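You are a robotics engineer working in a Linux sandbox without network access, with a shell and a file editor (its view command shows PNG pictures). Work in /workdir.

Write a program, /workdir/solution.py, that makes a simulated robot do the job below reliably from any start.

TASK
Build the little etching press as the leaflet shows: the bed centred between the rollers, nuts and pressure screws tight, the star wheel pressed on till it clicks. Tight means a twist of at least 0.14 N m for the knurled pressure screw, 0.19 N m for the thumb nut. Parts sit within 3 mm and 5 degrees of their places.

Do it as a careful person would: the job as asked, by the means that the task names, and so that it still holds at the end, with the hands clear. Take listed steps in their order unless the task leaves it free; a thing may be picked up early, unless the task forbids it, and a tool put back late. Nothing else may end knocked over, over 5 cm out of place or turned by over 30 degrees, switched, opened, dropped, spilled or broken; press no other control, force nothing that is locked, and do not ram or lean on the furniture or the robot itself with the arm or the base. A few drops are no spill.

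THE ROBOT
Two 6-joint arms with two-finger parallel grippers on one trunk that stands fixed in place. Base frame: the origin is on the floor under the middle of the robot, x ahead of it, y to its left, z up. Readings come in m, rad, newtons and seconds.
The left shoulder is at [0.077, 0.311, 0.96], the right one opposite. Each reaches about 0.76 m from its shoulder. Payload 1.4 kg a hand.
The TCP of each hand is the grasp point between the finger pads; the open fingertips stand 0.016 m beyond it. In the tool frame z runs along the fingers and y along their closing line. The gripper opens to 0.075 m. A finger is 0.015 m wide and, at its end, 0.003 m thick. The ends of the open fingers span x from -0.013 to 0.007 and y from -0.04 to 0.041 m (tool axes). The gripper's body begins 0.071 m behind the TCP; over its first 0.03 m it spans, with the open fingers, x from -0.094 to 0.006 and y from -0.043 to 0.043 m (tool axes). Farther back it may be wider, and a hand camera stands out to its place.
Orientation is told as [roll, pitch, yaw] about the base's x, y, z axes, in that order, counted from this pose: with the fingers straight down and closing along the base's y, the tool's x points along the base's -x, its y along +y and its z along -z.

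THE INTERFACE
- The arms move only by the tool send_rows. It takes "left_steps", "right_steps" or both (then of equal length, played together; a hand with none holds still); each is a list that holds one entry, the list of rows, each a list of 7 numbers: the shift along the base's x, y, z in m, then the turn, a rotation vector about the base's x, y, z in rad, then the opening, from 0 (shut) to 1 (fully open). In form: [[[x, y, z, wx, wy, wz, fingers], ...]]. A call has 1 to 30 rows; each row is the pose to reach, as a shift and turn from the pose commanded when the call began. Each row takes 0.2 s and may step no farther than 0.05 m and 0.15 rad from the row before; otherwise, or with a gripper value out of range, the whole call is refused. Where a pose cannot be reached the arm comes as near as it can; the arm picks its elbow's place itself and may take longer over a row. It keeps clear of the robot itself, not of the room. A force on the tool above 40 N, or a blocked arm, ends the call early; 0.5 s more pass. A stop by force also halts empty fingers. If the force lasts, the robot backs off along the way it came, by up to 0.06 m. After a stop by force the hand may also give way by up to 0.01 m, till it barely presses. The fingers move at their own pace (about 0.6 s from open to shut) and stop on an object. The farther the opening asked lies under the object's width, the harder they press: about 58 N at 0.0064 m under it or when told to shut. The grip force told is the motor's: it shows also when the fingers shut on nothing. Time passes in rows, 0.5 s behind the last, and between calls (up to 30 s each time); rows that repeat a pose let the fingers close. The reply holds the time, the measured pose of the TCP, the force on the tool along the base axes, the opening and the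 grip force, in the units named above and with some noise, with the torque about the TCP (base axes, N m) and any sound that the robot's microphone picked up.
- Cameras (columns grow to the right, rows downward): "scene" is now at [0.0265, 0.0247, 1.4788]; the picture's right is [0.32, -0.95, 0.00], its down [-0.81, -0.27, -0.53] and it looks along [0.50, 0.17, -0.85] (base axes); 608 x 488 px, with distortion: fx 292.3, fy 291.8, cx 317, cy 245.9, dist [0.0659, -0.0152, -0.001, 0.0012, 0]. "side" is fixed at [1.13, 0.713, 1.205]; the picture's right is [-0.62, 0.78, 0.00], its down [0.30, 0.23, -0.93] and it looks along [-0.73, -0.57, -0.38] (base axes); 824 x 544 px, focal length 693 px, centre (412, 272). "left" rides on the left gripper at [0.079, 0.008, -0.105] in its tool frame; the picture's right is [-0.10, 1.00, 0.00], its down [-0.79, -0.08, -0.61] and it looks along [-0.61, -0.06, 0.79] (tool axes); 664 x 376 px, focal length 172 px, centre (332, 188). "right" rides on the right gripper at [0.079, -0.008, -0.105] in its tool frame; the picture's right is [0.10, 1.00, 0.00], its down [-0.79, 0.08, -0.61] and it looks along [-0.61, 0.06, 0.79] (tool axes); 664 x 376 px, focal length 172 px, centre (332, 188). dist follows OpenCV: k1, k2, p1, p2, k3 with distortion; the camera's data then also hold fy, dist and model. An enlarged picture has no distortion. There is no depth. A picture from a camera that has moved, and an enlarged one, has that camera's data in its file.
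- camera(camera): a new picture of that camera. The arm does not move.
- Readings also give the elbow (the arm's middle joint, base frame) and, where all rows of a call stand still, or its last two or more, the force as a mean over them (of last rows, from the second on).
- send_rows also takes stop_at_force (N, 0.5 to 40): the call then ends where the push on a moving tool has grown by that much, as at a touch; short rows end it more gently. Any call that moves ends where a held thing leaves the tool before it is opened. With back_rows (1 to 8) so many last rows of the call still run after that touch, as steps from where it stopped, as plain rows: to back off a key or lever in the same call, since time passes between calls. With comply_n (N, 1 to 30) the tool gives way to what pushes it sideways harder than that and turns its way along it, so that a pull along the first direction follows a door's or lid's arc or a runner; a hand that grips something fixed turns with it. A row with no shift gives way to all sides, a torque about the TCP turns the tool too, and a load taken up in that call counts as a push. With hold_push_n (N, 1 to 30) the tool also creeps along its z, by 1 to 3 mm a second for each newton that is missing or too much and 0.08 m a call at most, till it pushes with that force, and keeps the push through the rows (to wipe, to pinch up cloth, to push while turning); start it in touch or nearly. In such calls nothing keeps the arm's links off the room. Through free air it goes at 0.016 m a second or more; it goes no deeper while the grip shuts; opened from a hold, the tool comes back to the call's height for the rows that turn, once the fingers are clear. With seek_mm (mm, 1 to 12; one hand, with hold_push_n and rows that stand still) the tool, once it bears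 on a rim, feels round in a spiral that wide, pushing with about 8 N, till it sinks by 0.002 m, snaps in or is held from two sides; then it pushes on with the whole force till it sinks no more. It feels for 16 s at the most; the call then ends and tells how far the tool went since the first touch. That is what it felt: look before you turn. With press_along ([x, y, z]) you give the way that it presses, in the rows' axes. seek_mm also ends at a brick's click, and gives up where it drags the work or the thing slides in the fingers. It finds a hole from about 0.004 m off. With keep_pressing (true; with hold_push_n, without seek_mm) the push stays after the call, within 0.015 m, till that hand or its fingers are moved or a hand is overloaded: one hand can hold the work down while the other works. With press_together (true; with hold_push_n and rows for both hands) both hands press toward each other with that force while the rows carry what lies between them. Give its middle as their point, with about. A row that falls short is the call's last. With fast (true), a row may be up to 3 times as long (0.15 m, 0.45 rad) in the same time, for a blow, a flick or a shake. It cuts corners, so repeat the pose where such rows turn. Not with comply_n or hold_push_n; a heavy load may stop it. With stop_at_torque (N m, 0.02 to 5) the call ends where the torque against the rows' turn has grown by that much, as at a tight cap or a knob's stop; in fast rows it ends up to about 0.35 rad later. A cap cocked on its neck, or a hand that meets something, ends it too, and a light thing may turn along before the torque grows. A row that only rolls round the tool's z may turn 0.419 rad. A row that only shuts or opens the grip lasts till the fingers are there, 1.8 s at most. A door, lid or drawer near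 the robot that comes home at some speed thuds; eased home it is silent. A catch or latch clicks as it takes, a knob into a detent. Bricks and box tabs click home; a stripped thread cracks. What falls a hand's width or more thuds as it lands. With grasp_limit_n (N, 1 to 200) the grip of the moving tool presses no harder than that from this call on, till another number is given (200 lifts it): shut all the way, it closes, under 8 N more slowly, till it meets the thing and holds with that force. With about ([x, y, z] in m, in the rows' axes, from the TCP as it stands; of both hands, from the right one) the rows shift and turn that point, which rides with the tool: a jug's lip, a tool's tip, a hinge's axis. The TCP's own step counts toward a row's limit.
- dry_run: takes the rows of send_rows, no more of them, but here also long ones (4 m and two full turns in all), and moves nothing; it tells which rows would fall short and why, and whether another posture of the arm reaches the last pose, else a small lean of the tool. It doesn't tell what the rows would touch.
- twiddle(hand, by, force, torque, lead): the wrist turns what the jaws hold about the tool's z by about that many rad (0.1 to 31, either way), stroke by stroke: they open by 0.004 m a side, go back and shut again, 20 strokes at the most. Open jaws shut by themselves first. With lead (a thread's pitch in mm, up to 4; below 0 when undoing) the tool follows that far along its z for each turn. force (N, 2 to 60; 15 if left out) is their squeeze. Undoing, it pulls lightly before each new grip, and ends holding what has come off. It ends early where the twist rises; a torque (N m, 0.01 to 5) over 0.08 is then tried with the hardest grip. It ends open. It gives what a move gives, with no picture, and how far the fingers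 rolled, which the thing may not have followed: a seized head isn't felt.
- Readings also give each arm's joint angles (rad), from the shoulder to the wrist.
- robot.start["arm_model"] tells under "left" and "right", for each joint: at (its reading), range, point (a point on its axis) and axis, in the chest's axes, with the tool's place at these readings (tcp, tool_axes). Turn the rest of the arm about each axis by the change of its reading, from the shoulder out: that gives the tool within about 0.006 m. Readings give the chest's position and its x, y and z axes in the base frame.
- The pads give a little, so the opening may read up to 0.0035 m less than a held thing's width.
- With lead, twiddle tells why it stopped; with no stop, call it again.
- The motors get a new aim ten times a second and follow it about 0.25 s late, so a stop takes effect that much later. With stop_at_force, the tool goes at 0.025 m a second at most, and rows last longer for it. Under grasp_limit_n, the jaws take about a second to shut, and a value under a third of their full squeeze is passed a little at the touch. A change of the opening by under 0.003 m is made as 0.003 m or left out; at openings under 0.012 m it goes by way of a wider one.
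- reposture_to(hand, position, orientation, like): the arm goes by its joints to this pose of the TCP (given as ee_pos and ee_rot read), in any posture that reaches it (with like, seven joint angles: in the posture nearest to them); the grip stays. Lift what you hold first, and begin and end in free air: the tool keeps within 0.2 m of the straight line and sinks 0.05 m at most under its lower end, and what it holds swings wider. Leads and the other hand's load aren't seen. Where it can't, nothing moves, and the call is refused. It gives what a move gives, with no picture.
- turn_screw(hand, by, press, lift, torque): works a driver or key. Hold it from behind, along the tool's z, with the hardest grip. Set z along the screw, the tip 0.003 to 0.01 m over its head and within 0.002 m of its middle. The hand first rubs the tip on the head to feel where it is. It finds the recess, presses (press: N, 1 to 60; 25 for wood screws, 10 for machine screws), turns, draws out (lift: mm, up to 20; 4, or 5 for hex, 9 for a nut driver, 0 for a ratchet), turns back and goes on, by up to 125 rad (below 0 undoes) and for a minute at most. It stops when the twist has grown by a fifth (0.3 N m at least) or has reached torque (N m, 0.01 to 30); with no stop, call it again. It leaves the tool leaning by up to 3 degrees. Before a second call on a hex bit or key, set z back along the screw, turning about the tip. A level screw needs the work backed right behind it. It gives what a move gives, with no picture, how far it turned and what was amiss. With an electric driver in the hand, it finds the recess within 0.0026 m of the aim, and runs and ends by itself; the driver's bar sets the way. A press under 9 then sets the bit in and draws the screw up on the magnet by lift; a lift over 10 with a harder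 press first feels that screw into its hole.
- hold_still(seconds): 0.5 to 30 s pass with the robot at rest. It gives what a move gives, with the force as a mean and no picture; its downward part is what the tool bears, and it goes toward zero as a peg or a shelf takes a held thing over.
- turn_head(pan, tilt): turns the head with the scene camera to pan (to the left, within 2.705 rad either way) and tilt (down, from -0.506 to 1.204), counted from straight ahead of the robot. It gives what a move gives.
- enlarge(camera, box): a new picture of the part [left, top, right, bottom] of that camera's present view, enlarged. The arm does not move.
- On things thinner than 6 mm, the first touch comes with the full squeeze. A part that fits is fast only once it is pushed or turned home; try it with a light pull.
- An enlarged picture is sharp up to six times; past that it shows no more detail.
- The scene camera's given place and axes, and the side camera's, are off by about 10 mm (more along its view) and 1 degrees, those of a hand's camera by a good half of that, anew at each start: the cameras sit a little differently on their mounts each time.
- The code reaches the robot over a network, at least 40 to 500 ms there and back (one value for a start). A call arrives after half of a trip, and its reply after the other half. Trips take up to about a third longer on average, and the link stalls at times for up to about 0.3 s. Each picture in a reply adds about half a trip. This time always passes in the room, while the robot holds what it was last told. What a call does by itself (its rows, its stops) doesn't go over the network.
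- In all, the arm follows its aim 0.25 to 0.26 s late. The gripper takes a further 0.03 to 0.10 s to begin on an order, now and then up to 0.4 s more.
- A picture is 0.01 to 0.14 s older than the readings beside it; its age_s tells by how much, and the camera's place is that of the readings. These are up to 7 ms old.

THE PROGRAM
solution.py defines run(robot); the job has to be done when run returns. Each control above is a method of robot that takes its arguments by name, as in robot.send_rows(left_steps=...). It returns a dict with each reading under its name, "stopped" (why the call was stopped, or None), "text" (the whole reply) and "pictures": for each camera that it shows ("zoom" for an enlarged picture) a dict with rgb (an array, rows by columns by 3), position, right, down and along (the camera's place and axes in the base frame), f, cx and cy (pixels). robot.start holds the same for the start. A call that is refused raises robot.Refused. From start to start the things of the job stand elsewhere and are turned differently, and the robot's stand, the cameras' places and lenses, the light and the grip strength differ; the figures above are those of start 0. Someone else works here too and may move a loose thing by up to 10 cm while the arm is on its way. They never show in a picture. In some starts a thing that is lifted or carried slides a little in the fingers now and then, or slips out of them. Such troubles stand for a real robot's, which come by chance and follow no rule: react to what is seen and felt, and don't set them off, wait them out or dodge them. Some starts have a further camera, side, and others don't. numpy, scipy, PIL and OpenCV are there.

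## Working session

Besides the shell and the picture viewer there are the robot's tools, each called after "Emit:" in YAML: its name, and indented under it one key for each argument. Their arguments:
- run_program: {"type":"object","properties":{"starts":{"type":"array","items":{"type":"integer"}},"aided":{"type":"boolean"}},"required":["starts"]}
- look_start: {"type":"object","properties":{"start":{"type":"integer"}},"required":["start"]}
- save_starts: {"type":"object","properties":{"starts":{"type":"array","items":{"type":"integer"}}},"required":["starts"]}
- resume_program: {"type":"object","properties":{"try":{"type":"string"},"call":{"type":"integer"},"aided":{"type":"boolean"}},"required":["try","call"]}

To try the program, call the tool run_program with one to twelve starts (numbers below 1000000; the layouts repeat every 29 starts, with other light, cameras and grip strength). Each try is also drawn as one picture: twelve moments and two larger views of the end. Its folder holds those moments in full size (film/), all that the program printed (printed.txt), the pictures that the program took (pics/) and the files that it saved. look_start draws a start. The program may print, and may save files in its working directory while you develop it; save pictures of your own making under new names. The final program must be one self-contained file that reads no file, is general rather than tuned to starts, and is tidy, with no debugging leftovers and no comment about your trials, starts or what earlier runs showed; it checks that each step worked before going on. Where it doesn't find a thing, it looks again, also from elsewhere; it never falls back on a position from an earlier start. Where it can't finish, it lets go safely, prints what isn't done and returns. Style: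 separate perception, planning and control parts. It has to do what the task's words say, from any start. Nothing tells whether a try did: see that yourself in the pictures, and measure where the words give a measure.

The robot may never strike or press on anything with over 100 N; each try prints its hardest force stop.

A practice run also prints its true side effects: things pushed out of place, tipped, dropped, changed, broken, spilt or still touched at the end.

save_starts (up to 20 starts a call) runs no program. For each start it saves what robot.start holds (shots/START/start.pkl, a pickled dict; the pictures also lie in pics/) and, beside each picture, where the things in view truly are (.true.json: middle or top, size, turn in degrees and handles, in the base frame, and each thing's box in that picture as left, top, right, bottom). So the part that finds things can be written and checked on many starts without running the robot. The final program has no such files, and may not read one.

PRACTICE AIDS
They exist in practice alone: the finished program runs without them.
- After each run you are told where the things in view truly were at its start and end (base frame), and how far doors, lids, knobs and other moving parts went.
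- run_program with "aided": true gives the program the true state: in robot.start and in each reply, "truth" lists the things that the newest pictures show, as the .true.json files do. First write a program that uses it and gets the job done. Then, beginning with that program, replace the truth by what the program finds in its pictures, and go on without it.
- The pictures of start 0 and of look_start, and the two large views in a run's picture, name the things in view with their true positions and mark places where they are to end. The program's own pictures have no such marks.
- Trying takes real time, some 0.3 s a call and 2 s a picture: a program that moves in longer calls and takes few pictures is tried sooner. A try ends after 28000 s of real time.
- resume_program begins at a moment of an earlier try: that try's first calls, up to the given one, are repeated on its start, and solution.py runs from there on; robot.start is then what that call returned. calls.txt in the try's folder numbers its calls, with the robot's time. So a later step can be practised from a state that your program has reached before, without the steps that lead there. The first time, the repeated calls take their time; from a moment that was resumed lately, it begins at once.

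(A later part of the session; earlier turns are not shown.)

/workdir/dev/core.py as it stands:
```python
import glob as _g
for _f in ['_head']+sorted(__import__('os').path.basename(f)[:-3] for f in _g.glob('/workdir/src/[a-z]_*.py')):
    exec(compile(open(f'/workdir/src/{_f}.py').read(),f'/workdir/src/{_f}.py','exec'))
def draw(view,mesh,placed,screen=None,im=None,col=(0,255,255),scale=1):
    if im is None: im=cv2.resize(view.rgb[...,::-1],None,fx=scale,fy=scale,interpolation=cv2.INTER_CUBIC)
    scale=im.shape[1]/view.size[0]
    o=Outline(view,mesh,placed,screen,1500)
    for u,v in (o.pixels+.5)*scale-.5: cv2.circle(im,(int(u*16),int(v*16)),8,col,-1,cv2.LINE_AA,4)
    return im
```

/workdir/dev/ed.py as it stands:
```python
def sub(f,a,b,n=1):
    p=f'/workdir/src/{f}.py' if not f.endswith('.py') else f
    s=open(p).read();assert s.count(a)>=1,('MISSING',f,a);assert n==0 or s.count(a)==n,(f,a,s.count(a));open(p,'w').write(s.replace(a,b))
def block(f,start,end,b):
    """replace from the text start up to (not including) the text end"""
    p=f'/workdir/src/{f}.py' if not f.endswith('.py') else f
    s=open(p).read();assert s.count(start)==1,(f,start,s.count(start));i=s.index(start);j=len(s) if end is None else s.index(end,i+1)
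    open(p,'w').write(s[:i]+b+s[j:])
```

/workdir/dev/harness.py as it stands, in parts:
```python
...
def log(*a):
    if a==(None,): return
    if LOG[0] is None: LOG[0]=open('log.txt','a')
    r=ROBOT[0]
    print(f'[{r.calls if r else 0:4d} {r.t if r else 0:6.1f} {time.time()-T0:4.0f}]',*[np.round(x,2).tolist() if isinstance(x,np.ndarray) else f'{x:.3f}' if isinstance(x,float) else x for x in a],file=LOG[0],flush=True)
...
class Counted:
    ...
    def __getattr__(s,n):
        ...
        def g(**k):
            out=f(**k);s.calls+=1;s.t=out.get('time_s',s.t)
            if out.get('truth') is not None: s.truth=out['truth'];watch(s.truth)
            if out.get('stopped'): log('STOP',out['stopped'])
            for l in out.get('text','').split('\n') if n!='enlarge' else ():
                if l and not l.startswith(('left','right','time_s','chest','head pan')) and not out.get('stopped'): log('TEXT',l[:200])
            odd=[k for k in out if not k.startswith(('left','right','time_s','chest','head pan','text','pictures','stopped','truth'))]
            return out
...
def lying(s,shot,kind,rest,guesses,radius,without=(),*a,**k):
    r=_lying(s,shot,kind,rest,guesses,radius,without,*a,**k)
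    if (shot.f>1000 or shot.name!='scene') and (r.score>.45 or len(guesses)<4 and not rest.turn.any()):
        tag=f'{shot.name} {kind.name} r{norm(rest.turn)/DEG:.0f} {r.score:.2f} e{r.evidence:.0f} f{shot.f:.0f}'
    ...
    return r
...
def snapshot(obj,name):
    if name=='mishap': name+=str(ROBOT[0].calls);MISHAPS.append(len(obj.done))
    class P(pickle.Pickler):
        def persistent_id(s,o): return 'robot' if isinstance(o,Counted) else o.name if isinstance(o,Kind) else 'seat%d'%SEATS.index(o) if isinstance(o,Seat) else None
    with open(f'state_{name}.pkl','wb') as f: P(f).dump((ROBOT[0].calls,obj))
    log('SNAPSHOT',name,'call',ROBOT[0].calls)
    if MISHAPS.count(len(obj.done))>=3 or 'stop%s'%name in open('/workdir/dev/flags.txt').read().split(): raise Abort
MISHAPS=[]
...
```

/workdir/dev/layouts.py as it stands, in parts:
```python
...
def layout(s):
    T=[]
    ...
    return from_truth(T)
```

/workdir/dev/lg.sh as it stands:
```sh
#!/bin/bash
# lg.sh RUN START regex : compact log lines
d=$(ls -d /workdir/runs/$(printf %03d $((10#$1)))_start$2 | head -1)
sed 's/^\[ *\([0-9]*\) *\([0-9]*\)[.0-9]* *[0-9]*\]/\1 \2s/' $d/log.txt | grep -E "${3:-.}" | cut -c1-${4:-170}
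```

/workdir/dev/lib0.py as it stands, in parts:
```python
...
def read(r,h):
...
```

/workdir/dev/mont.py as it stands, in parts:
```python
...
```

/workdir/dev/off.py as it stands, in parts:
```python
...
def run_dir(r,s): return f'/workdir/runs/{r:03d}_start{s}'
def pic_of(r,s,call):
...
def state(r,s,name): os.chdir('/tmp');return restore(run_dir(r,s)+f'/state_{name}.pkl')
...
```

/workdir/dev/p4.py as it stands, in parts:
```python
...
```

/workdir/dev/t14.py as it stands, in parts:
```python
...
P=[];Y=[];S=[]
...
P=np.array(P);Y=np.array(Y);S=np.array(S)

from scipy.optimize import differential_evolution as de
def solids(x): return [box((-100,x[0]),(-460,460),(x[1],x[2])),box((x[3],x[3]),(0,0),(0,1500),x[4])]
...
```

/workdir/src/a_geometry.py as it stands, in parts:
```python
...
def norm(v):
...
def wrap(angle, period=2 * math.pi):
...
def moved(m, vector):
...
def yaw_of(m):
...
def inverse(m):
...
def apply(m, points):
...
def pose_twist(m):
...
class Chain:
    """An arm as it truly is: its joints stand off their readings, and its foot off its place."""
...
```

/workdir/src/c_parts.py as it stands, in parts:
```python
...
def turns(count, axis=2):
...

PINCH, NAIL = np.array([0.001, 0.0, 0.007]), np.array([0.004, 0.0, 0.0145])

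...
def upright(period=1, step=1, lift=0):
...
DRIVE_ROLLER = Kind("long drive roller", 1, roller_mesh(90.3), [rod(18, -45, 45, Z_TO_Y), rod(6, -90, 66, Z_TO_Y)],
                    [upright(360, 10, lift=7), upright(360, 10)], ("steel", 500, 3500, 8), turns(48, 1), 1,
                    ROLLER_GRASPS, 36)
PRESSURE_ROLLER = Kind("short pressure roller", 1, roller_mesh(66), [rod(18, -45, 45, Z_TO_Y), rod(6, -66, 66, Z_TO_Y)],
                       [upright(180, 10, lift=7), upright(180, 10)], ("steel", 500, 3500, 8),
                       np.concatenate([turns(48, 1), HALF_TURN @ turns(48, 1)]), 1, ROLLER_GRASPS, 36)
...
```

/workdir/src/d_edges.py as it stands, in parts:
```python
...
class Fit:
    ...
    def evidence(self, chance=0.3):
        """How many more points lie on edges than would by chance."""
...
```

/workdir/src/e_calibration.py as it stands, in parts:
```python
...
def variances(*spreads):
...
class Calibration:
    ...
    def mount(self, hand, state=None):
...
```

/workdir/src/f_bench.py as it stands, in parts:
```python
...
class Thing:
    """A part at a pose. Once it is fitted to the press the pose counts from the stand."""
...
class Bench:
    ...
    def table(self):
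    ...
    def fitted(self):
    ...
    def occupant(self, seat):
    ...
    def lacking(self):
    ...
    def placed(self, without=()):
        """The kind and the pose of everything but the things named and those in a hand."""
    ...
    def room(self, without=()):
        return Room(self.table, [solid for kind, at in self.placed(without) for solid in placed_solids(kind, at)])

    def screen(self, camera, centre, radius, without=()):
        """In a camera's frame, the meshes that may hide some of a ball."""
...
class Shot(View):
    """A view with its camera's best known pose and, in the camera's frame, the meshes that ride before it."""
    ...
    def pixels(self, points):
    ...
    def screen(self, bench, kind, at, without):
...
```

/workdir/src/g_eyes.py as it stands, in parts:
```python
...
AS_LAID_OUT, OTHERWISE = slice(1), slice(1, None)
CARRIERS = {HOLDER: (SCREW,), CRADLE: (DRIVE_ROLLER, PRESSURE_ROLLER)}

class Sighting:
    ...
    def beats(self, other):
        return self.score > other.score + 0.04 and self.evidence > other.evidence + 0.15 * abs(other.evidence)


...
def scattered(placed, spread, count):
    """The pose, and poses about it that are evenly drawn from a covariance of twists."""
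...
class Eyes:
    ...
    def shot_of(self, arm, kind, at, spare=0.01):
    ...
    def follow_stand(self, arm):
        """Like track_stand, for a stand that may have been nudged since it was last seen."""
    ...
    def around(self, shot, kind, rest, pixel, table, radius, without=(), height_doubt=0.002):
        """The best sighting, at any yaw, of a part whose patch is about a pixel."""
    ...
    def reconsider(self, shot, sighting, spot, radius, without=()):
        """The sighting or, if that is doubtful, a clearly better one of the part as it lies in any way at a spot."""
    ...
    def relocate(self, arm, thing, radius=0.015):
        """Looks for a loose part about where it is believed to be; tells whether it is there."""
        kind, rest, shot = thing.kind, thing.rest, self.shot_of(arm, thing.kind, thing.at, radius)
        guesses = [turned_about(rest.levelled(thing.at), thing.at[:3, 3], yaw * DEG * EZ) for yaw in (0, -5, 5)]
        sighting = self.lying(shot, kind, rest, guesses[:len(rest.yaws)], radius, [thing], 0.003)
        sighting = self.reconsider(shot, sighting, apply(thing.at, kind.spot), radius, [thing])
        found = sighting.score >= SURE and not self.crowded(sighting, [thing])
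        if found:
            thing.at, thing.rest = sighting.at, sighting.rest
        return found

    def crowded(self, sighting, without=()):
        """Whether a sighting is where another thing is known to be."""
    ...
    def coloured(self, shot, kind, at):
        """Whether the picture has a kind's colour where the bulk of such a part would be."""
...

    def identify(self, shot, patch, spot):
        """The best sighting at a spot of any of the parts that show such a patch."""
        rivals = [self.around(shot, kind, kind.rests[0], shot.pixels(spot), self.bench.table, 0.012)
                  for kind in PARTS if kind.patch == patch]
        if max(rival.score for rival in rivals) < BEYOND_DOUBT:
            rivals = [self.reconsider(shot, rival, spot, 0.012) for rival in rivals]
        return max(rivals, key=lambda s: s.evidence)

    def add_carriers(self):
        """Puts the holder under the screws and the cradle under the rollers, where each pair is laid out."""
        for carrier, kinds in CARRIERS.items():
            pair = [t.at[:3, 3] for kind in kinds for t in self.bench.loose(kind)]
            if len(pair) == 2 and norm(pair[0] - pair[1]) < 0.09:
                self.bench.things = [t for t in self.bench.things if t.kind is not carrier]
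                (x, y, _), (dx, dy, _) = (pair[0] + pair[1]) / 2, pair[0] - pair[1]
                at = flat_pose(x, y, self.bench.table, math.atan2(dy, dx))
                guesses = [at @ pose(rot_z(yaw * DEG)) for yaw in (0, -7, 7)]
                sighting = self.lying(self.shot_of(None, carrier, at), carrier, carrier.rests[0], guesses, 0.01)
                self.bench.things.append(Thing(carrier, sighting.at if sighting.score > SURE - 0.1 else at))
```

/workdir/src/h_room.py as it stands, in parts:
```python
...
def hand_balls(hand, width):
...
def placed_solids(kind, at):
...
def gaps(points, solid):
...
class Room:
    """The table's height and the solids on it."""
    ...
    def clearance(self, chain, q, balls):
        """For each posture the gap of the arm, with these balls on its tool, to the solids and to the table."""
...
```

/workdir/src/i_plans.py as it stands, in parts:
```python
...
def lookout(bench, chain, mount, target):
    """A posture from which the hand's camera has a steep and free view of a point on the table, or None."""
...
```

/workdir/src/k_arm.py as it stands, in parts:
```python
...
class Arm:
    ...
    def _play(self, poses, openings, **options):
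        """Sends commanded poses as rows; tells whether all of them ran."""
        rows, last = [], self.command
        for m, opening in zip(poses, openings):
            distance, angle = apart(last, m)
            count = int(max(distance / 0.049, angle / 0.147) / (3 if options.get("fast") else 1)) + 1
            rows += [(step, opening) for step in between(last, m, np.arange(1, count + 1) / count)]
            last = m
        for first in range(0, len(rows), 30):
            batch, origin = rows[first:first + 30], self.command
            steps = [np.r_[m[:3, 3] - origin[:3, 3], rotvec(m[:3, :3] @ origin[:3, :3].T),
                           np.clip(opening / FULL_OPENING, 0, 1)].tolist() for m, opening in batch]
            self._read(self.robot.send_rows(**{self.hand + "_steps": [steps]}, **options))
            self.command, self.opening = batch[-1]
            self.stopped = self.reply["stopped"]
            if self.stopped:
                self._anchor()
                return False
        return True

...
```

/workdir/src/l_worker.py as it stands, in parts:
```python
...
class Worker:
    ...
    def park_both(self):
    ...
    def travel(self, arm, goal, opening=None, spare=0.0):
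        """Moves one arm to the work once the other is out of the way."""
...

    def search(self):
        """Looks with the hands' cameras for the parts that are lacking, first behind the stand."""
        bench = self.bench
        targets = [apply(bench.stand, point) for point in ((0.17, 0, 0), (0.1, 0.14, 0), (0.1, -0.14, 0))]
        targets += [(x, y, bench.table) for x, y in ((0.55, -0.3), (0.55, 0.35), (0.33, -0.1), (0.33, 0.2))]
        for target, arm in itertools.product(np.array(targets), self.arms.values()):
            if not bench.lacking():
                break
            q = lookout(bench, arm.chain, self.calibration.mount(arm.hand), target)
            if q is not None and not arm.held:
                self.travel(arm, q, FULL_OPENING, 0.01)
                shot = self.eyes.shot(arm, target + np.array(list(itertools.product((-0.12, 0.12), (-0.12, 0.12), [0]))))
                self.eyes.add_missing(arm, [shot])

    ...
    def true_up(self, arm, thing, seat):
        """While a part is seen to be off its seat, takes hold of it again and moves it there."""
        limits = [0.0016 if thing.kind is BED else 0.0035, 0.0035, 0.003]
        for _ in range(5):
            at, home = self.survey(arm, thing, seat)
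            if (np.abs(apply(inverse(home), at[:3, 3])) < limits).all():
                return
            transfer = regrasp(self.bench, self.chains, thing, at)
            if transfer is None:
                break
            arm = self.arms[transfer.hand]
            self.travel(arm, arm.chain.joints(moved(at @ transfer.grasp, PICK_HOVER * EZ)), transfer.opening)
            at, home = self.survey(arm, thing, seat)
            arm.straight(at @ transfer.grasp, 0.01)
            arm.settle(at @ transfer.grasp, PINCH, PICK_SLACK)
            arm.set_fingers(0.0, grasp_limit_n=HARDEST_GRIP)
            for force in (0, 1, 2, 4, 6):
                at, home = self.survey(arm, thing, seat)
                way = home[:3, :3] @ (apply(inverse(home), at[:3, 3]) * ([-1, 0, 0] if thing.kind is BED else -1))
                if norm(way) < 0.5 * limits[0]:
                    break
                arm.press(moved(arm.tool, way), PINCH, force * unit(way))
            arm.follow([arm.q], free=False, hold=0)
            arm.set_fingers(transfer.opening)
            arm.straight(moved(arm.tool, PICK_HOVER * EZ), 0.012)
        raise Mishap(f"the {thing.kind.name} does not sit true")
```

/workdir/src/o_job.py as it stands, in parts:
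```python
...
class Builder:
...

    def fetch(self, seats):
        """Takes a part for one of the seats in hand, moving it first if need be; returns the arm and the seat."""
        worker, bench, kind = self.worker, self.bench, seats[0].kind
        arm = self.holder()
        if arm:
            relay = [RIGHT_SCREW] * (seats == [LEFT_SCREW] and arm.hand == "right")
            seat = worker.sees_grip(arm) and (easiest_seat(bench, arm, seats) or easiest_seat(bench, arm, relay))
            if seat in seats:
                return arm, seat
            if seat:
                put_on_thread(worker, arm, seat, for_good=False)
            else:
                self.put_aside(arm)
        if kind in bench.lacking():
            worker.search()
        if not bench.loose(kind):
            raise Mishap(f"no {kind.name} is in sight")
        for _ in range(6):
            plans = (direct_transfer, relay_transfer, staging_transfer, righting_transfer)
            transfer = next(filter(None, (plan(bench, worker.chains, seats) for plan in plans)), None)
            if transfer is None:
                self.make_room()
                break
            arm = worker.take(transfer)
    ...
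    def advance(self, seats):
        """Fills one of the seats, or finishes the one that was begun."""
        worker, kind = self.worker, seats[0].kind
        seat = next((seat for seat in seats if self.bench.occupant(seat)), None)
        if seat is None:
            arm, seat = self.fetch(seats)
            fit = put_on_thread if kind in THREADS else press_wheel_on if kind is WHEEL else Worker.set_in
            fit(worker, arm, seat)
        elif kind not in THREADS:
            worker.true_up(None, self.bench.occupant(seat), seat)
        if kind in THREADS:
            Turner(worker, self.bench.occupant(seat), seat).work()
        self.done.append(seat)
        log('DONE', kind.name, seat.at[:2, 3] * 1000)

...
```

```bash
cd /workdir/dev; python - <<'E'
from ed import *
sub('k_arm','''            self.stopped = self.reply["stopped"]
''','''            self.stopped = self.reply["stopped"] or ("out of reach" if "out of reach" in self.reply["text"] else None)
''')
sub('/workdir/dev/harness.py',"            if out.get('stopped'): log(","            for key in out:\n                if 'out of reach' in key: log('SHORT',key[:5],out[key])\n            if out.get('stopped'): log(")
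sub('c_parts','''PINCH, NAIL =''','''SHOULDER_BEAM = box((-100, 180), (-460, 460), (730, 895))
PINCH, NAIL =''')
sub('f_bench','''        return Room(self.table, [solid for kind, at in self.placed(without) for solid in placed_solids(kind, at)])''','''        solids = [solid for kind, at in self.placed(without) for solid in placed_solids(kind, at)]
        return Room(self.table, solids + [SHOULDER_BEAM])''')
s=open('t14.py').read();s=s[:s.index('from scipy.optimize import diff')]
s+='''
g=(gaps(P[...,:3].reshape(-1,3),SHOULDER_BEAM).reshape(P.shape[:2])-P[...,3]).min(1)
print(np.sort(g[Y])[-14:].round(3),(g[~Y]<0).sum())
print(Room(0,[SHOULDER_BEAM]).clearance(Chain('right'),np.array([[.946,.196,2.619,-.555,1.889,.328],[.949,.378,2.639,-.789,1.9,.335]]),hand_balls('right',.023)))
'''
exec(s)
E
./lg.sh 42 13 '.' 200 | awk '$1>=880' | grep -v "lying\|track" | grep -n "TRANSFER\|MISHAP\|DONE\|TRUTH"; ./lg.sh 42 13 '.' 200 | tail -45
```

```text
[-0.002 -0.002 -0.002  0.001  0.023  0.028  0.031  0.032  0.036  0.065
  0.073  0.074  0.077  0.096] 75
(array([-0.02372217, -0.02049893]), array([0.80386886, 0.76804933]))
5:881 1336s DONE thumb nut [-44.0, -59.0]
9:884 1341s TRANSFER pressure screw right 0.748  None tilt 65.000
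36:918 1382s TRUTH released [([0.614, 0.083, 0.921], -14.0, 0)] F [0.9, -0.4, -0.1] M [0.01, -0.04, 0.03] w 0.0369 0.200
37:918 1382s TRANSFER pressure screw left 0.917  None tilt 60.000
38:921 1392s MISHAP the pressure screw is not where it was
41:947 1445s TRANSFER pressure screw right 0.750  None tilt 65.000
114:1032 1554s MISHAP the pressure screw has slid in the fingers
147:1081 1619s MISHAP the pressure screw is not in the hand
1028 1549s felt [20.4, -3.5, 27.1] [-1.8, -6.4, 2.1]
1030 1552s close 413 right pressure screw 0.60 n250 f433 [1.0, 0.3, 0.2, 13.2, -10.9, -1.3]
1030 1552s close 414 right  0.76 n347 f433 [0.7, -1.4, 1.0, 0.1, -1.1, -0.4]
1030 1552s felt [20.8, -3.6, 28.2] [8.2, 0.5, 2.0]
1032 1554s close 415 right pressure screw 0.60 n251 f443 [-1.1, 0.3, -0.1, 13.8, 1.7, -1.3]
1032 1554s close 416 right  0.79 n352 f443 [1.3, -0.4, -1.1, -0.8, -0.5, -0.4]
1032 1554s line [20.6, -1.7, 6.5, 224.7, -157.2, 66.9]
1032 1554s MISHAP the pressure screw has slid in the fingers
1032 1554s SNAPSHOT mishap1032 call 1032
1037 1565s track 417 scene 0.76 n401 f1199 innov [0.3, -0.2, 0.1, 0.3, -0.1, -0.8] resid [0.1, -0.1, 0.0, 0.0, -0.1, -0.1]
1041 1565s close 418 right pressure screw 0.62 n286 f496 [-1.0, 0.3, 0.2, 8.5, 1.2, -0.3]
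1041 1565s bring ease 0.440
1043 1572s track 419 right 0.78 n550 f276 innov [-1.7, 4.3, 1.0, 4.7, 0.3, 4.7] resid [-1.4, 2.9, 0.8, 3.9, 0.5, 3.9]
1044 1572s close 420 right pressure screw 0.62 n252 f498 [0.5, 0.2, -0.0, 4.1, 0.1, 0.4]
1044 1572s close 421 right  0.76 n403 f498 [0.2, 0.2, -0.2, 0.2, -0.6, 1.0]
1044 1572s line [2.0, -29.8, 0.3, -59.2, 28.3, -39.2]
1050 1580s   -> [11.6, -24.4, -0.8, 21.9, 11.8, 326.1]
1051 1580s close 422 right pressure screw 0.63 n311 f501 [-10.2, -0.0, -1.9, -2.9, 177.0, -1.9]
1051 1580s close 423 right  0.67 n367 f501 [-0.5, 0.0, -0.4, 0.6, -0.2, 0.2]
1051 1580s line [6.9, -33.1, -2.4, -118.0, 122.8, 327.2]
1057 1590s   -> [10.1, -0.4, 5.4, 28.7, -35.0, 112.6]
1058 1590s close 424 right pressure screw 0.63 n220 f345 [0.7, -0.4, 0.0, -3.7, -46.0, -0.6]
1058 1590s close 425 right  0.69 n342 f345 [0.7, -2.7, 1.3, -0.4, -1.2, -0.5]
1058 1590s line [10.6, 2.3, 4.2, 58.3, -69.6, 113.0]
1064 1599s   -> [7.5, 1.1, 5.2, 20.9, -25.6, 8.7]
1065 1599s close 426 right pressure screw 0.68 n204 f338 [-0.7, 0.2, -0.2, 11.4, 27.1, 0.2]
1065 1599s close 427 right  0.74 n377 f338 [0.3, -0.1, 0.3, -0.3, 0.5, -1.4]
1065 1599s line [6.3, 1.2, 4.7, 15.5, 4.8, 10.4]
1071 1607s   -> [5.4, 1.8, 4.2, 17.5, -24.9, -5.8]
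1072 1608s dip 0 [5.8, 5.7, 24.2, 31.1, -25.5, 1.0] [-1.1, -2.3, 0.8]
1073 1610s dip 1.500 [4.6, 6.7, 22.9, 29.2, -24.5, 2.2] [-1.4, -1.9, 3.0]
1074 1611s dip 3 [5.2, 7.6, 22.4, 29.2, -24.5, 2.2] [-3.2, -1.0, 3.9]
1075 1611s close 428 right pressure screw 0.65 n212 f348 [-0.7, 0.0, -0.2, 8.8, -8.1, -0.6]
1075 1611s close 429 right  0.70 n371 f348 [-0.7, -2.2, -4.3, -6.0, 4.1, -2.9]
1075 1611s seen [5.0, 8.2, 26.2, 38.4, -36.7, 5.0]
1077 1614s close 430 right pressure screw 0.65 n212 f318 [-0.9, 0.3, -0.1, 17.6, 2.5, 0.4]
1077 1614s close 431 right  0.72 n342 f318 [0.2, 0.1, 2.1, 1.4, 0.2, 0.6]
1077 1614s felt [2.5, 7.3, 26.7] [5.9, 3.0, 1.0]
1079 1616s close 432 right pressure screw 0.63 n198 f318 [0.8, -0.1, 0.2, 5.7, 4.8, 0.2]
1079 1616s close 433 right  0.70 n340 f318 [1.2, -0.1, -0.8, 0.4, -1.8, -2.8]
1079 1616s felt [5.4, 12.9, 26.0] [-3.5, -2.1, 1.8]
1081 1619s close 434 right pressure screw 0.49 n179 f397 None
1081 1619s MISHAP the pressure screw is not in the hand
1081 1619s SNAPSHOT mishap1081 call 1081
1081 1619s ABORT
```

```bash
cd /workdir/dev; ./lg.sh 42 13 '.' 170 | awk '$1>=884 && $1<=925' | grep -v "track\|take"| tail -32; ./lg.sh 42 13 'lying.*screw' 170 | awk '$1>=918 && $1<=950' | head -5
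```

```text
884 1341s seated [0.6, 1.2, 0.1, -6.2, -1.9, -2.8]
884 1341s SNAPSHOT 11 call 884
884 1341s TRANSFER pressure screw right 0.748  None tilt 65.000
886 1346s lying 332 right pressure screw r0 0.80 e75 f356 [668.7, -206.6, 741.6] 0.0
888 1348s close 333 right pressure screw 0.78 n199 f396 [0.0, -1.5, -0.4, -9.5, 5.1, -3.2]
891 1351s close 334 right pressure screw 0.85 n254 f460 [2.1, -0.9, 0.9, -5.2, -13.4, -2.7]
893 1354s width 0.028 [0.2, 0.8, -0.5]
894 1356s lifted [3.7, 0.5, 0.5, 1.1, 10.0, 0.3] [1.8, 0.5, -1.9] [0.01, -0.03, -0.01] [1.45, 4.83, -1.79, 6.94, 2.37, 0.69]
895 1356s close 335 right pressure screw 0.65 n295 f463 [0.7, 0.5, 0.2, 10.8, -6.9, 0.3]
895 1356s bring ease 1.386
898 1360s close 337 right pressure screw 0.66 n242 f368 [0.4, 0.3, -0.1, 0.3, -6.1, -0.2]
898 1360s close 338 right  0.73 n330 f368 [-0.1, 0.1, -0.1, 0.9, -0.4, 1.2]
898 1360s line [-3.9, 2.6, 3.5, -1.5, -3.1, 9.5]
903 1367s   -> [0.1, -0.0, 0.3, 3.2, -20.8, 20.7]
904 1367s close 339 right pressure screw 0.70 n239 f395 [2.1, 0.9, 0.7, 10.8, 12.6, -1.4]
904 1367s close 340 right  0.71 n334 f395 [1.8, -1.2, 1.1, 0.7, -2.2, -1.2]
904 1367s line [-0.5, 3.4, -0.1, 0.1, -1.6, 21.8]
909 1374s   -> [0.8, 0.4, 2.0, -6.6, -1.7, 5.5]
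910 1374s close 341 right pressure screw 0.61 n252 f392 [-2.4, 0.0, -0.7, 7.7, -8.1, 0.8]
910 1374s close 342 right  0.70 n338 f392 [-0.9, -0.2, -1.2, 0.4, 2.3, -0.5]
910 1374s line [0.3, -1.5, 2.6, -2.3, -14.2, 6.0]
911 1375s   -> [0.1, 0.3, 1.2, 9.3, -1.9, -1.7]
912 1377s dip 0 [-0.1, -0.2, 16.5, 4.2, 5.3, -2.7] [0.7, 0.0, 1.5]
913 1378s dip 1.500 [-0.8, -1.2, 7.0, -8.9, 14.3, -0.3] [-2.2, -1.1, 1.7]
914 1378s close 343 right pressure screw 0.64 n248 f504 [0.1, -0.5, -0.3, -6.5, -29.6, 0.4]
914 1378s close 344 right  0.72 n367 f504 [-0.5, -0.3, -0.2, -2.5, 2.1, -1.1]
914 1378s seen [0.2, -1.7, 6.7, 8.9, -17.2, 0.8]
918 1382s TRUTH released [([0.614, 0.083, 0.921], -14.0, 0)] F [0.9, -0.4, -0.1] M [0.01, -0.04, 0.03] w 0.0369 0.200
918 1382s TRANSFER pressure screw left 0.917  None tilt 60.000
921 1392s lying 345 left pressure screw r0 0.66 e44 f375 [618.0, 76.9, 895.0] 0.0
921 1392s MISHAP the pressure screw is not where it was
921 1392s SNAPSHOT mishap921 call 921
921 1392s lying 345 left pressure screw r0 0.66 e44 f375 [618.0, 76.9, 895.0] 0.0
929 1400s lying 347 scene pressure screw r0 0.37 e-11 f1676 [201.3, -209.3, 741.2] 0.0
929 1400s lying 348 scene pressure screw r0 0.35 e-13 f1676 [201.5, -209.5, 740.9] 0.0
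930 1400s lying 349 scene pressure screw r0 0.34 e-16 f1672 [218.4, -236.6, 741.3] 0.0
930 1400s lying 350 scene pressure screw r0 0.33 e-18 f1672 [218.6, -236.8, 740.7] 0.0
```

```bash
cd /workdir/dev; python - <<'E'
from ed import *
sub('g_eyes',"self.evidence > other.evidence + 0.15 * abs(other.evidence)","self.evidence > other.evidence + 0.15 * abs(other.evidence) + 12")
sub('g_eyes',"not self.crowded(sighting, [thing])","not self.crowded(sighting, [thing, STAND] + self.bench.fitted())")
block('g_eyes','    def identify(','    def add_carriers','''    def identify(self, shot, patch, spot):
        """The best sighting at a spot of any of the parts that show such a patch."""
        kinds = [kind for kind in PARTS if kind.patch == patch]
        rivals = [self.around(shot, kind, kind.rests[0], shot.pixels(spot), self.bench.table, 0.012) for kind in kinds]
        if max(rival.score for rival in rivals) < BEYOND_DOUBT:
            rivals = [self.reconsider(shot, rival, spot, 0.012) for rival in rivals]
        best = max(rivals, key=lambda s: s.evidence)
        return self.which_roller(shot, best) if best.kind in ROLLERS else best

    def which_roller(self, shot, sighting, without=()):
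        """The rollers differ only in one end of the shaft, so each is tried either way round at the same place."""
        way = sighting.kind.rests.index(sighting.rest)
        rivals = [self.lying(shot, kind, kind.rests[way], [sighting.at @ turn], 0.004, without)
                  for kind in ROLLERS for turn in turns(2)]
        log('which', [round(s.evidence) for s in rivals])
        return max(rivals, key=lambda s: s.evidence)

    def in_seat(self, arm, seat):
        """How far from a seat, along the way there, a part is seen to be in it; or None."""
        kind, stand = seat.kind, self.follow_stand(arm)
        if stand is None:
            return None
        at = stand @ moved(seat.at, 0.003 * seat.out)
        shot = self.shot_of(arm, kind, at)
        placed, spread = inverse(shot.camera) @ at, variances([0.002 + 0.01 * (kind is BED), 0.002, 0.004], [0.02] * 3)
        fit = search(shot, kind.mesh, scattered(placed, spread, 12), 0.01, shot.screen(self.bench, kind, at, ()),
                     lambda _: (placed, np.linalg.inv(spread)))
        seen = shot.camera @ fit.placed
        log('in seat', kind.name, shot.name, fit.score, fit.count, (pose_twist(inverse(at) @ seen) * 1000).round(1))
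        if fit.score < SURE or fit.evidence(0.45) < 12 or not (kind in ROLLERS or self.coloured(shot, kind, seen)):
            return None
        return (inverse(stand) @ seen - seat.at)[:3, 3] @ seat.out

''')
sub('g_eyes',"CARRIERS = {HOLDER: (SCREW,), CRADLE: (DRIVE_ROLLER, PRESSURE_ROLLER)}","ROLLERS = DRIVE_ROLLER, PRESSURE_ROLLER\nCARRIERS = {HOLDER: (SCREW,), CRADLE: ROLLERS}")
sub('c_parts',"[upright(360, 10, lift=7), upright(360, 10)]","[upright(360, 8, lift=7), upright(360, 8)]")
sub('c_parts',"[upright(180, 10, lift=7), upright(180, 10)]","[upright(180, 6, lift=7), upright(180, 6)]")
sub('l_worker','''            q = lookout(bench, arm.chain, self.calibration.mount(arm.hand), target)
            if q is not None and not arm.held:
                self.travel(arm, q, FULL_OPENING, 0.01)
''','''            if self.face(arm, target):
''')
sub('l_worker','''    def search(self):''','''    def face(self, arm, target):
        """Brings the camera of an empty hand to where it has a good view of a point; tells whether it could."""
        q = None if arm.held else lookout(self.bench, arm.chain, self.calibration.mount(arm.hand), target)
        if q is not None:
            self.travel(arm, q, FULL_OPENING, 0.01)
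        return q is not None

    def look_into(self, seat):
        """Looks from the head and from the hands for a lost part in a seat; gives its pose on the stand, or None."""
        for arm in (None, *self.arms.values()):
            if arm is None or self.face(arm, apply(self.bench.stand @ seat.at, seat.kind.bounds[-1] * EZ)):
                height = self.eyes.in_seat(arm, seat)
                if height is not None:
                    return moved(seat.at, height * seat.out)
        return None

    def search(self):''')
sub('o_job','''        if kind in bench.lacking():
            worker.search()
        if not bench.loose''','''        if not bench.loose''')
sub('o_job','''    def fetch(self, seats):''','''    def seek(self, seats):
        """Looks for a lost part: first in the seats that it was meant for, then all over the table."""
        bench, kind = self.bench, seats[0].kind
        for seat in seats + [RIGHT_SCREW] * (seats == [LEFT_SCREW]):
            if kind in bench.lacking() and not bench.occupant(seat):
                self.worker.park_both()
                at = self.worker.look_into(seat)
                if at is not None:
                    bench.things.append(Thing(kind, at, True) if seat in seats else Thing(kind, bench.stand @ at))
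        if kind in bench.lacking():
            self.worker.search()

    def fetch(self, seats):''')
sub('o_job','''        worker, kind = self.worker, seats[0].kind
''','''        worker, kind = self.worker, seats[0].kind
        self.seek(seats)
''')
E
grep -n "rest" harness.py | head; grep -n "thing.at = seat.at\|thing.at, thing.fitted" ../src/*.py
```

```text
44:def lying(s,shot,kind,rest,guesses,radius,without=(),*a,**k):
45:    r=_lying(s,shot,kind,rest,guesses,radius,without,*a,**k)
46:    if (shot.f>1000 or shot.name!='scene') and (r.score>.45 or len(guesses)<4 and not rest.turn.any()):
47:        tag=f'{shot.name} {kind.name} r{norm(rest.turn)/DEG:.0f} {r.score:.2f} e{r.evidence:.0f} f{shot.f:.0f}'
61:def restore(path):
92:    path=open('/workdir/dev/resume.txt').read().strip();log('RESUME',path);return restore(path)
../src/l_worker.py:303:        thing.at, thing.fitted = seat.at, True
../src/m_threads.py:98:    thing.at, thing.fitted = moved(seat.at if for_good else stand @ seat.at, thread.catch * EZ), for_good
../src/n_wheel.py:107:    thing.at, thing.fitted = seat.at, True
```

```bash
cd /workdir/dev; python - <<'E'
from ed import *
sub('o_job',"if kind in bench.lacking() and not bench.occupant(seat):","if kind in bench.lacking() and seat.upright and not bench.occupant(seat):")
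sub('l_worker','''< limits).all():
                return''','''< limits).all():
                thing.at = seat.at
                return''')
E
cat > t15.py <<'E'
from off import *
import harness,re
from layouts import layout
harness.log=lambda *a:None;core.log=lambda *a:print(*a,end=' ');harness.save=lambda *a:0
for r,ss in ((42,(5,8,13,20,23,2)),(41,(21,22))):
  for s in ss:
    b=state(r,s,'room');w=b.worker;w.bench.things=[]
    calls=sorted({int(re.match(r'\[ *(\d+)',l).group(1)) for l in open(run_dir(r,s)+'/log.txt') if re.search('lying.*scene (long|short)',l)})
    for k,m in layout(s):
        if k not in ROLLERS: continue
        W=w.bench.stand@inverse([m for k,m in layout(s) if k is STAND][0]);spot=apply(W@m,k.spot)
        shots=[Shot(pic_of(r,s,c),'scene',w.calibration) for c in calls if c<70]
        shot=min(shots,key=lambda x:norm(x.pixels(spot)-x.size/2));t=time.time()
        x=w.eyes.identify(shot,k.patch,spot);print(s,k.name,x.kind is k,round(x.score,2),round(wrap(yaw_of(x.at)-yaw_of(m))/DEG),round(time.time()-t,1))
E
python t15.py
```

```text
which [142, 79, 102, 111] 5 long drive roller True 0.85 0 0.4
which [93, 96, 121, 121] 5 short pressure roller True 0.84 180 0.4
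which [138, 86, 115, 112] 8 long drive roller True 0.84 -1 0.4
which [91, 80, 113, 114] 8 short pressure roller True 0.82 -1 0.4
which [148, 96, 122, 122] 13 long drive roller True 0.86 0 0.4
which [94, 96, 124, 124] 13 short pressure roller True 0.84 -180 0.4
which [115, 71, 94, 95] 20 long drive roller True 0.81 0 0.4
which [76, 67, 103, 102] 20 short pressure roller True 0.87 180 0.4
which [144, 93, 124, 120] 23 long drive roller True 0.84 0 0.4
which [103, 108, 138, 138] 23 short pressure roller True 0.87 -180 0.4
which [101, 67, 87, 84] 2 long drive roller True 0.8 0 0.4
which [66, 73, 90, 89] 2 short pressure roller True 0.81 1 0.5
which [104, 62, 84, 84] 21 long drive roller True 0.83 0 0.4
which [73, 68, 95, 91] 21 short pressure roller True 0.85 -179 0.5
which [134, 84, 111, 108] 22 long drive roller True 0.86 36 0.4
which [92, 88, 112, 114] 22 short pressure roller True 0.85 -143 0.4
```

```bash
cd /workdir/dev; sed -i 's/MISHAPS.count(len(obj.done))>=3/MISHAPS.count(len(obj.done))>=4/' harness.py; python p4.py 5 20 2>&1 | tail -30 | cut -c1-200
```

```text
5  block r* 0.26 (0.52,-0.12) 4s | FAIL bridge | mb nut r 1.13 (0.42,-0.04) 6s
20 roller l 1.27 (0.42,0.56) 7s |  block r* 0.42 (0.30,-0.06) 3s | bridge l* 0.63 (0.46,0.42) 3s
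```

Emit:
run_program:
  starts: [5,13,20,4,6,7]
  aided: true

```text
start 5: the program ran to its end; ended at 2016 s after 1196 calls; force stops 0; side effects: none; picture: runs/044_start5/film.png
truly, at the start (base frame, m): press stand middle [0.544, 0.152, 0.825], turned -88.0 degrees; long drive roller middle [0.451, 0.44, 0.765], turned 15.0 degrees; short pressure roller middle [0.526, 0.459, 0.765], turned 176.0 degrees; press bed middle [0.542, 0.292, 0.751], turned -88.0 degrees; bearing block middle [0.378, -0.008, 0.754], turned 40.0 degrees; bridge middle [0.358, 0.377, 0.748], turned 18.0 degrees; bearing block middle [0.683, -0.039, 0.754], turned -37.0 degrees; bridge middle [0.686, 0.204, 0.748], turned 1.0 degrees; knurled pressure screw middle [0.713, -0.156, 0.768], turned -69.0 degrees; thumb nut middle [0.404, -0.098, 0.747], turned -101.0 degrees; thumb nut middle [0.559, -0.17, 0.747], turned -74.0 degrees; knurled pressure screw middle [0.734, -0.212, 0.768], turned -69.0 degrees; thumb nut middle [0.544, -0.257, 0.747], turned -67.0 degrees; thumb nut middle [0.601, -0.258, 0.747], turned -67.0 degrees; star wheel middle [0.55, -0.038, 0.754], turned -159.0 degrees; roller cradle middle [0.488, 0.456, 0.747], turned -85.0 degrees
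truly, at the end (base frame, m): press stand middle [0.554, 0.084, 0.825], turned -109.0 degrees; long drive roller middle [0.55, 0.074, 0.812], turned -20.0 degrees; short pressure roller middle [0.554, 0.085, 0.854], turned -20.0 degrees; press bed middle [0.554, 0.084, 0.841], turned -110.0 degrees; bearing block middle [0.573, 0.14, 0.874], turned 71.0 degrees; bridge middle [0.573, 0.14, 0.898], turned 71.0 degrees; bearing block middle [0.534, 0.028, 0.874], turned -109.0 degrees; bridge middle [0.535, 0.028, 0.898], turned 71.0 degrees; knurled pressure screw middle [0.573, 0.14, 0.914], turned -58.0 degrees; thumb nut middle [0.615, 0.125, 0.909], turned -88.0 degrees; thumb nut middle [0.532, 0.154, 0.909], turned -79.0 degrees; knurled pressure screw middle [0.535, 0.028, 0.914], turned -49.0 degrees; thumb nut middle [0.493, 0.043, 0.909], turned -74.0 degrees; thumb nut middle [0.575, 0.013, 0.909], turned -48.0 degrees; star wheel middle [0.525, 0.005, 0.812], turned 160.0 degrees; roller cradle middle [0.488, 0.456, 0.747], turned -85.0 degrees
trouble: the stand is not where it was
trouble: the star wheel is not in the hand
trouble: the star wheel has slid in the fingers
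the press is built

start 13: the program ran to its end; ended at 1988 s after 1284 calls; force stops 0; side effects: none; picture: runs/044_start13/film.png
truly, at the start (base frame, m): press stand middle [0.619, 0.142, 0.825], turned -96.0 degrees; long drive roller middle [0.427, 0.456, 0.765], turned 48.0 degrees; short pressure roller middle [0.48, 0.511, 0.765], turned -152.0 degrees; press bed middle [0.492, 0.306, 0.751], turned -95.0 degrees; bearing block middle [0.419, 0.088, 0.754], turned 30.0 degrees; bridge middle [0.682, 0.534, 0.748], turned 78.0 degrees; bearing block middle [0.35, 0.111, 0.754], turned -119.0 degrees; bridge middle [0.703, 0.327, 0.748], turned -2.0 degrees; knurled pressure screw middle [0.67, -0.199, 0.768], turned -58.0 degrees; thumb nut middle [0.427, -0.046, 0.747], turned -72.0 degrees; thumb nut middle [0.379, -0.169, 0.747], turned -10.0 degrees; knurled pressure screw middle [0.701, -0.25, 0.768], turned -58.0 degrees; thumb nut middle [0.47, -0.279, 0.747], turned -107.0 degrees; thumb nut middle [0.391, -0.218, 0.747], turned -80.0 degrees; star wheel middle [0.552, -0.042, 0.754], turned -41.0 degrees; roller cradle middle [0.45, 0.488, 0.747], turned -53.0 degrees
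truly, at the end (base frame, m): press stand middle [0.619, 0.142, 0.825], turned -96.0 degrees; long drive roller middle [0.618, 0.131, 0.812], turned 174.0 degrees; short pressure roller middle [0.619, 0.143, 0.854], turned -6.0 degrees; press bed middle [0.619, 0.143, 0.841], turned -96.0 degrees; bearing block middle [0.625, 0.201, 0.874], turned 84.0 degrees; bridge middle [0.625, 0.2, 0.898], turned 84.0 degrees; bearing block middle [0.613, 0.083, 0.874], turned -96.0 degrees; bridge middle [0.613, 0.083, 0.898], turned -96.0 degrees; knurled pressure screw middle [0.625, 0.2, 0.914], turned 13.0 degrees; thumb nut middle [0.657, 0.079, 0.909], turned -28.0 degrees; thumb nut middle [0.669, 0.196, 0.909], turned 27.0 degrees; knurled pressure screw middle [0.613, 0.083, 0.914], turned 1.0 degrees; thumb nut middle [0.569, 0.088, 0.909], turned -95.0 degrees; thumb nut middle [0.581, 0.205, 0.909], turned -24.0 degrees; star wheel middle [0.61, 0.058, 0.812], turned -6.0 degrees; roller cradle middle [0.449, 0.488, 0.747], turned -53.0 degrees
the press is built

start 20: the program ran to its end; ended at 431 s after 282 calls; force stops 0; side effects: none; picture: runs/044_start20/film.png
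truly, at the start (base frame, m): press stand middle [0.421, 0.146, 0.825], turned -89.0 degrees; long drive roller middle [0.29, 0.453, 0.765], turned -2.0 degrees; short pressure roller middle [0.367, 0.448, 0.765], turned 158.0 degrees; press bed middle [0.404, 0.3, 0.751], turned -89.0 degrees; bearing block middle [0.693, -0.208, 0.754], turned 144.0 degrees; bridge middle [0.592, 0.6, 0.748], turned -162.0 degrees; bearing block middle [0.539, -0.086, 0.754], turned 90.0 degrees; bridge middle [0.604, 0.182, 0.748], turned 66.0 degrees; knurled pressure screw middle [0.457, -0.206, 0.768], turned -79.0 degrees; thumb nut middle [0.263, -0.11, 0.747], turned -99.0 degrees; thumb nut middle [0.372, -0.165, 0.747], turned 73.0 degrees; knurled pressure screw middle [0.469, -0.264, 0.768], turned -79.0 degrees; thumb nut middle [0.309, -0.25, 0.747], turned -116.0 degrees; thumb nut middle [0.273, -0.196, 0.747], turned -108.0 degrees; star wheel middle [0.395, -0.043, 0.754], turned -54.0 degrees; roller cradle middle [0.33, 0.457, 0.747], turned -103.0 degrees
truly, at the end (base frame, m): press stand middle [0.421, 0.146, 0.825], turned -89.0 degrees; long drive roller middle [0.421, 0.135, 0.812], turned 1.0 degrees; short pressure roller middle [0.421, 0.146, 0.854], turned -179.0 degrees; press bed middle [0.422, 0.146, 0.841], turned -89.0 degrees; bearing block middle [0.73, -0.225, 0.751], turned -38.0 degrees; bridge middle [0.592, 0.6, 0.748], turned -162.0 degrees; bearing block middle [0.422, 0.086, 0.874], turned 91.0 degrees; bridge middle [0.604, 0.182, 0.748], turned 66.0 degrees; knurled pressure screw middle [0.457, -0.206, 0.768], turned -79.0 degrees; thumb nut middle [0.263, -0.11, 0.747], turned -99.0 degrees; thumb nut middle [0.372, -0.165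, 0.747], turned 73.0 degrees; knurled pressure screw middle [0.469, -0.264, 0.768], turned -79.0 degrees; thumb nut middle [0.309, -0.25, 0.747], turned -116.0 degrees; thumb nut middle [0.273, -0.196, 0.747], turned -108.0 degrees; star wheel middle [0.395, -0.043, 0.754], turned -54.0 degrees; roller cradle middle [0.329, 0.457, 0.747], turned -103.0 degrees
trouble: the left arm was stopped on its way: stopped in row 7 (left hand): the held thing left the tool; the commanded pose is now the measured one
trouble: the fingers missed the bearing block
trouble: no hand can bring a bearing block to its place
trouble: no hand can bring a bearing block to its place

start 4: the program ran to its end; ended at 2157 s after 1086 calls; force stops 0; side effects: none; picture: runs/044_start4/film.png
truly, at the start (base frame, m): press stand middle [0.475, 0.035, 0.825], turned -86.0 degrees; long drive roller middle [0.38, 0.364, 0.765], turned 8.0 degrees; short pressure roller middle [0.456, 0.374, 0.765], turned 169.0 degrees; press bed middle [0.485, 0.183, 0.751], turned -94.0 degrees; bearing block middle [0.391, -0.449, 0.754], turned 28.0 degrees; bridge middle [0.623, 0.455, 0.748], turned 160.0 degrees; bearing block middle [0.315, 0.012, 0.754], turned -49.0 degrees; bridge middle [0.677, 0.108, 0.748], turned 152.0 degrees; knurled pressure screw middle [0.565, -0.325, 0.768], turned -98.0 degrees; thumb nut middle [0.381, -0.229, 0.747], turned -61.0 degrees; thumb nut middle [0.43, -0.227, 0.747], turned -88.0 degrees; knurled pressure screw middle [0.557, -0.385, 0.768], turned -98.0 degrees; thumb nut middle [0.317, -0.247, 0.747], turned -120.0 degrees; thumb nut middle [0.473, -0.299, 0.747], turned 83.0 degrees; star wheel middle [0.563, -0.151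, 0.754], turned -44.0 degrees; roller cradle middle [0.418, 0.375, 0.747], turned -92.0 degrees
truly, at the end (base frame, m): press stand middle [0.475, 0.035, 0.825], turned -86.0 degrees; long drive roller middle [0.475, 0.024, 0.812], turned 4.0 degrees; short pressure roller middle [0.474, 0.035, 0.854], turned 4.0 degrees; press bed middle [0.475, 0.036, 0.841], turned -86.0 degrees; bearing block middle [0.479, -0.024, 0.874], turned 94.0 degrees; bridge middle [0.478, -0.025, 0.898], turned 94.0 degrees; bearing block middle [0.47, 0.094, 0.874], turned 94.0 degrees; bridge middle [0.469, 0.094, 0.898], turned -86.0 degrees; knurled pressure screw middle [0.469, 0.094, 0.914], turned -32.0 degrees; thumb nut middle [0.523, -0.021, 0.909], turned -51.0 degrees; thumb nut middle [0.435, -0.027, 0.909], turned -82.0 degrees; knurled pressure screw middle [0.478, -0.025, 0.914], turned -47.0 degrees; thumb nut middle [0.514, 0.097, 0.909], turned -51.0 degrees; thumb nut middle [0.426, 0.09, 0.909], turned 102.0 degrees; star wheel middle [0.48, -0.049, 0.812], turned -176.0 degrees; roller cradle middle [0.417, 0.375, 0.747], turned -92.0 degrees
trouble: the bridge is not where it was
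the press is built

start 6: the program ran to its end; ended at 1788 s after 1100 calls; force stops 0; side effects: none; picture: runs/044_start6/film.png
truly, at the start (base frame, m): press stand middle [0.445, 0.034, 0.825], turned -93.0 degrees; long drive roller middle [0.483, 0.375, 0.765], turned 24.0 degrees; short pressure roller middle [0.554, 0.404, 0.765], turned -176.0 degrees; press bed middle [0.448, 0.214, 0.751], turned -84.0 degrees; bearing block middle [0.374, -0.081, 0.754], turned -96.0 degrees; bridge middle [0.643, 0.162, 0.748], turned -162.0 degrees; bearing block middle [0.399, -0.412, 0.754], turned 57.0 degrees; bridge middle [0.686, 0.287, 0.748], turned 111.0 degrees; knurled pressure screw middle [0.519, -0.319, 0.768], turned -70.0 degrees; thumb nut middle [0.43, -0.195, 0.747], turned -113.0 degrees; thumb nut middle [0.438, -0.26, 0.747], turned -77.0 degrees; knurled pressure screw middle [0.54, -0.375, 0.768], turned -70.0 degrees; thumb nut middle [0.321, -0.222, 0.747], turned -73.0 degrees; thumb nut middle [0.37, -0.296, 0.747], turned -93.0 degrees; star wheel middle [0.552, -0.176, 0.754], turned -35.0 degrees; roller cradle middle [0.517, 0.395, 0.747], turned -76.0 degrees
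truly, at the end (base frame, m): press stand middle [0.445, 0.034, 0.825], turned -93.0 degrees; long drive roller middle [0.445, 0.024, 0.812], turned -3.0 degrees; short pressure roller middle [0.445, 0.035, 0.854], turned -3.0 degrees; press bed middle [0.446, 0.034, 0.841], turned -93.0 degrees; bearing block middle [0.443, -0.024, 0.874], turned -93.0 degrees; bridge middle [0.442, -0.026, 0.898], turned -93.0 degrees; bearing block middle [0.448, 0.093, 0.874], turned 87.0 degrees; bridge middle [0.448, 0.093, 0.898], turned 88.0 degrees; knurled pressure screw middle [0.448, 0.093, 0.914], turned -5.0 degrees; thumb nut middle [0.492, 0.091, 0.909], turned -77.0 degrees; thumb nut middle [0.404, 0.095, 0.909], turned -60.0 degrees; knurled pressure screw middle [0.442, -0.026, 0.914], turned -8.0 degrees; thumb nut middle [0.486, -0.027, 0.909], turned -156.0 degrees; thumb nut middle [0.398, -0.023, 0.909], turned -96.0 degrees; star wheel middle [0.441, -0.05, 0.812], turned -3.0 degrees; screw holder middle [0.524, -0.346, 0.75], turned -70.0 degrees
trouble: the thumb nut does not get tight
the press is built

start 7: the program ran to its end; ended at 2365 s after 1262 calls; force stops 0; side effects: none; picture: runs/044_start7/film.png
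truly, at the start (base frame, m): press stand middle [0.534, 0.077, 0.825], turned -87.0 degrees; long drive roller middle [0.377, 0.412, 0.765], turned 0.0 degrees; short pressure roller middle [0.453, 0.41, 0.765], turned 160.0 degrees; press bed middle [0.457, 0.244, 0.751], turned -102.0 degrees; bearing block middle [0.323, -0.235, 0.754], turned 115.0 degrees; bridge middle [0.609, 0.406, 0.748], turned -35.0 degrees; bearing block middle [0.593, -0.266, 0.754], turned 109.0 degrees; bridge middle [0.543, 0.556, 0.748], turned 55.0 degrees; knurled pressure screw middle [0.537, -0.223, 0.768], turned -91.0 degrees; thumb nut middle [0.381, -0.229, 0.747], turned -95.0 degrees; thumb nut middle [0.43, -0.145, 0.747], turned -83.0 degrees; knurled pressure screw middle [0.536, -0.283, 0.768], turned -91.0 degrees; thumb nut middle [0.384, -0.163, 0.747], turned -93.0 degrees; thumb nut middle [0.433, -0.318, 0.747], turned -83.0 degrees; star wheel middle [0.591, -0.115, 0.754], turned -178.0 degrees; screw holder middle [0.536, -0.253, 0.75], turned -91.0 degrees
truly, at the end (base frame, m): press stand middle [0.534, 0.076, 0.825], turned -88.0 degrees; long drive roller middle [0.534, 0.066, 0.812], turned 2.0 degrees; short pressure roller middle [0.534, 0.076, 0.854], turned 2.0 degrees; press bed middle [0.534, 0.077, 0.841], turned -88.0 degrees; bearing block middle [0.532, 0.135, 0.874], turned 92.0 degrees; bridge middle [0.532, 0.135, 0.898], turned -87.0 degrees; bearing block middle [0.536, 0.018, 0.874], turned 92.0 degrees; bridge middle [0.536, 0.017, 0.898], turned 93.0 degrees; knurled pressure screw middle [0.536, 0.017, 0.914], turned -36.0 degrees; thumb nut middle [0.488, 0.133, 0.909], turned -20.0 degrees; thumb nut middle [0.58, 0.019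, 0.909], turned -76.0 degrees; knurled pressure screw middle [0.532, 0.135, 0.914], turned -57.0 degrees; thumb nut middle [0.576, 0.137, 0.909], turned -56.0 degrees; thumb nut middle [0.492, 0.015, 0.909], turned -69.0 degrees; star wheel middle [0.537, -0.008, 0.812], turned -178.0 degrees; roller cradle middle [0.415, 0.417, 0.747], turned -100.0 degrees
trouble: the bed is not where it was
the press is built
```

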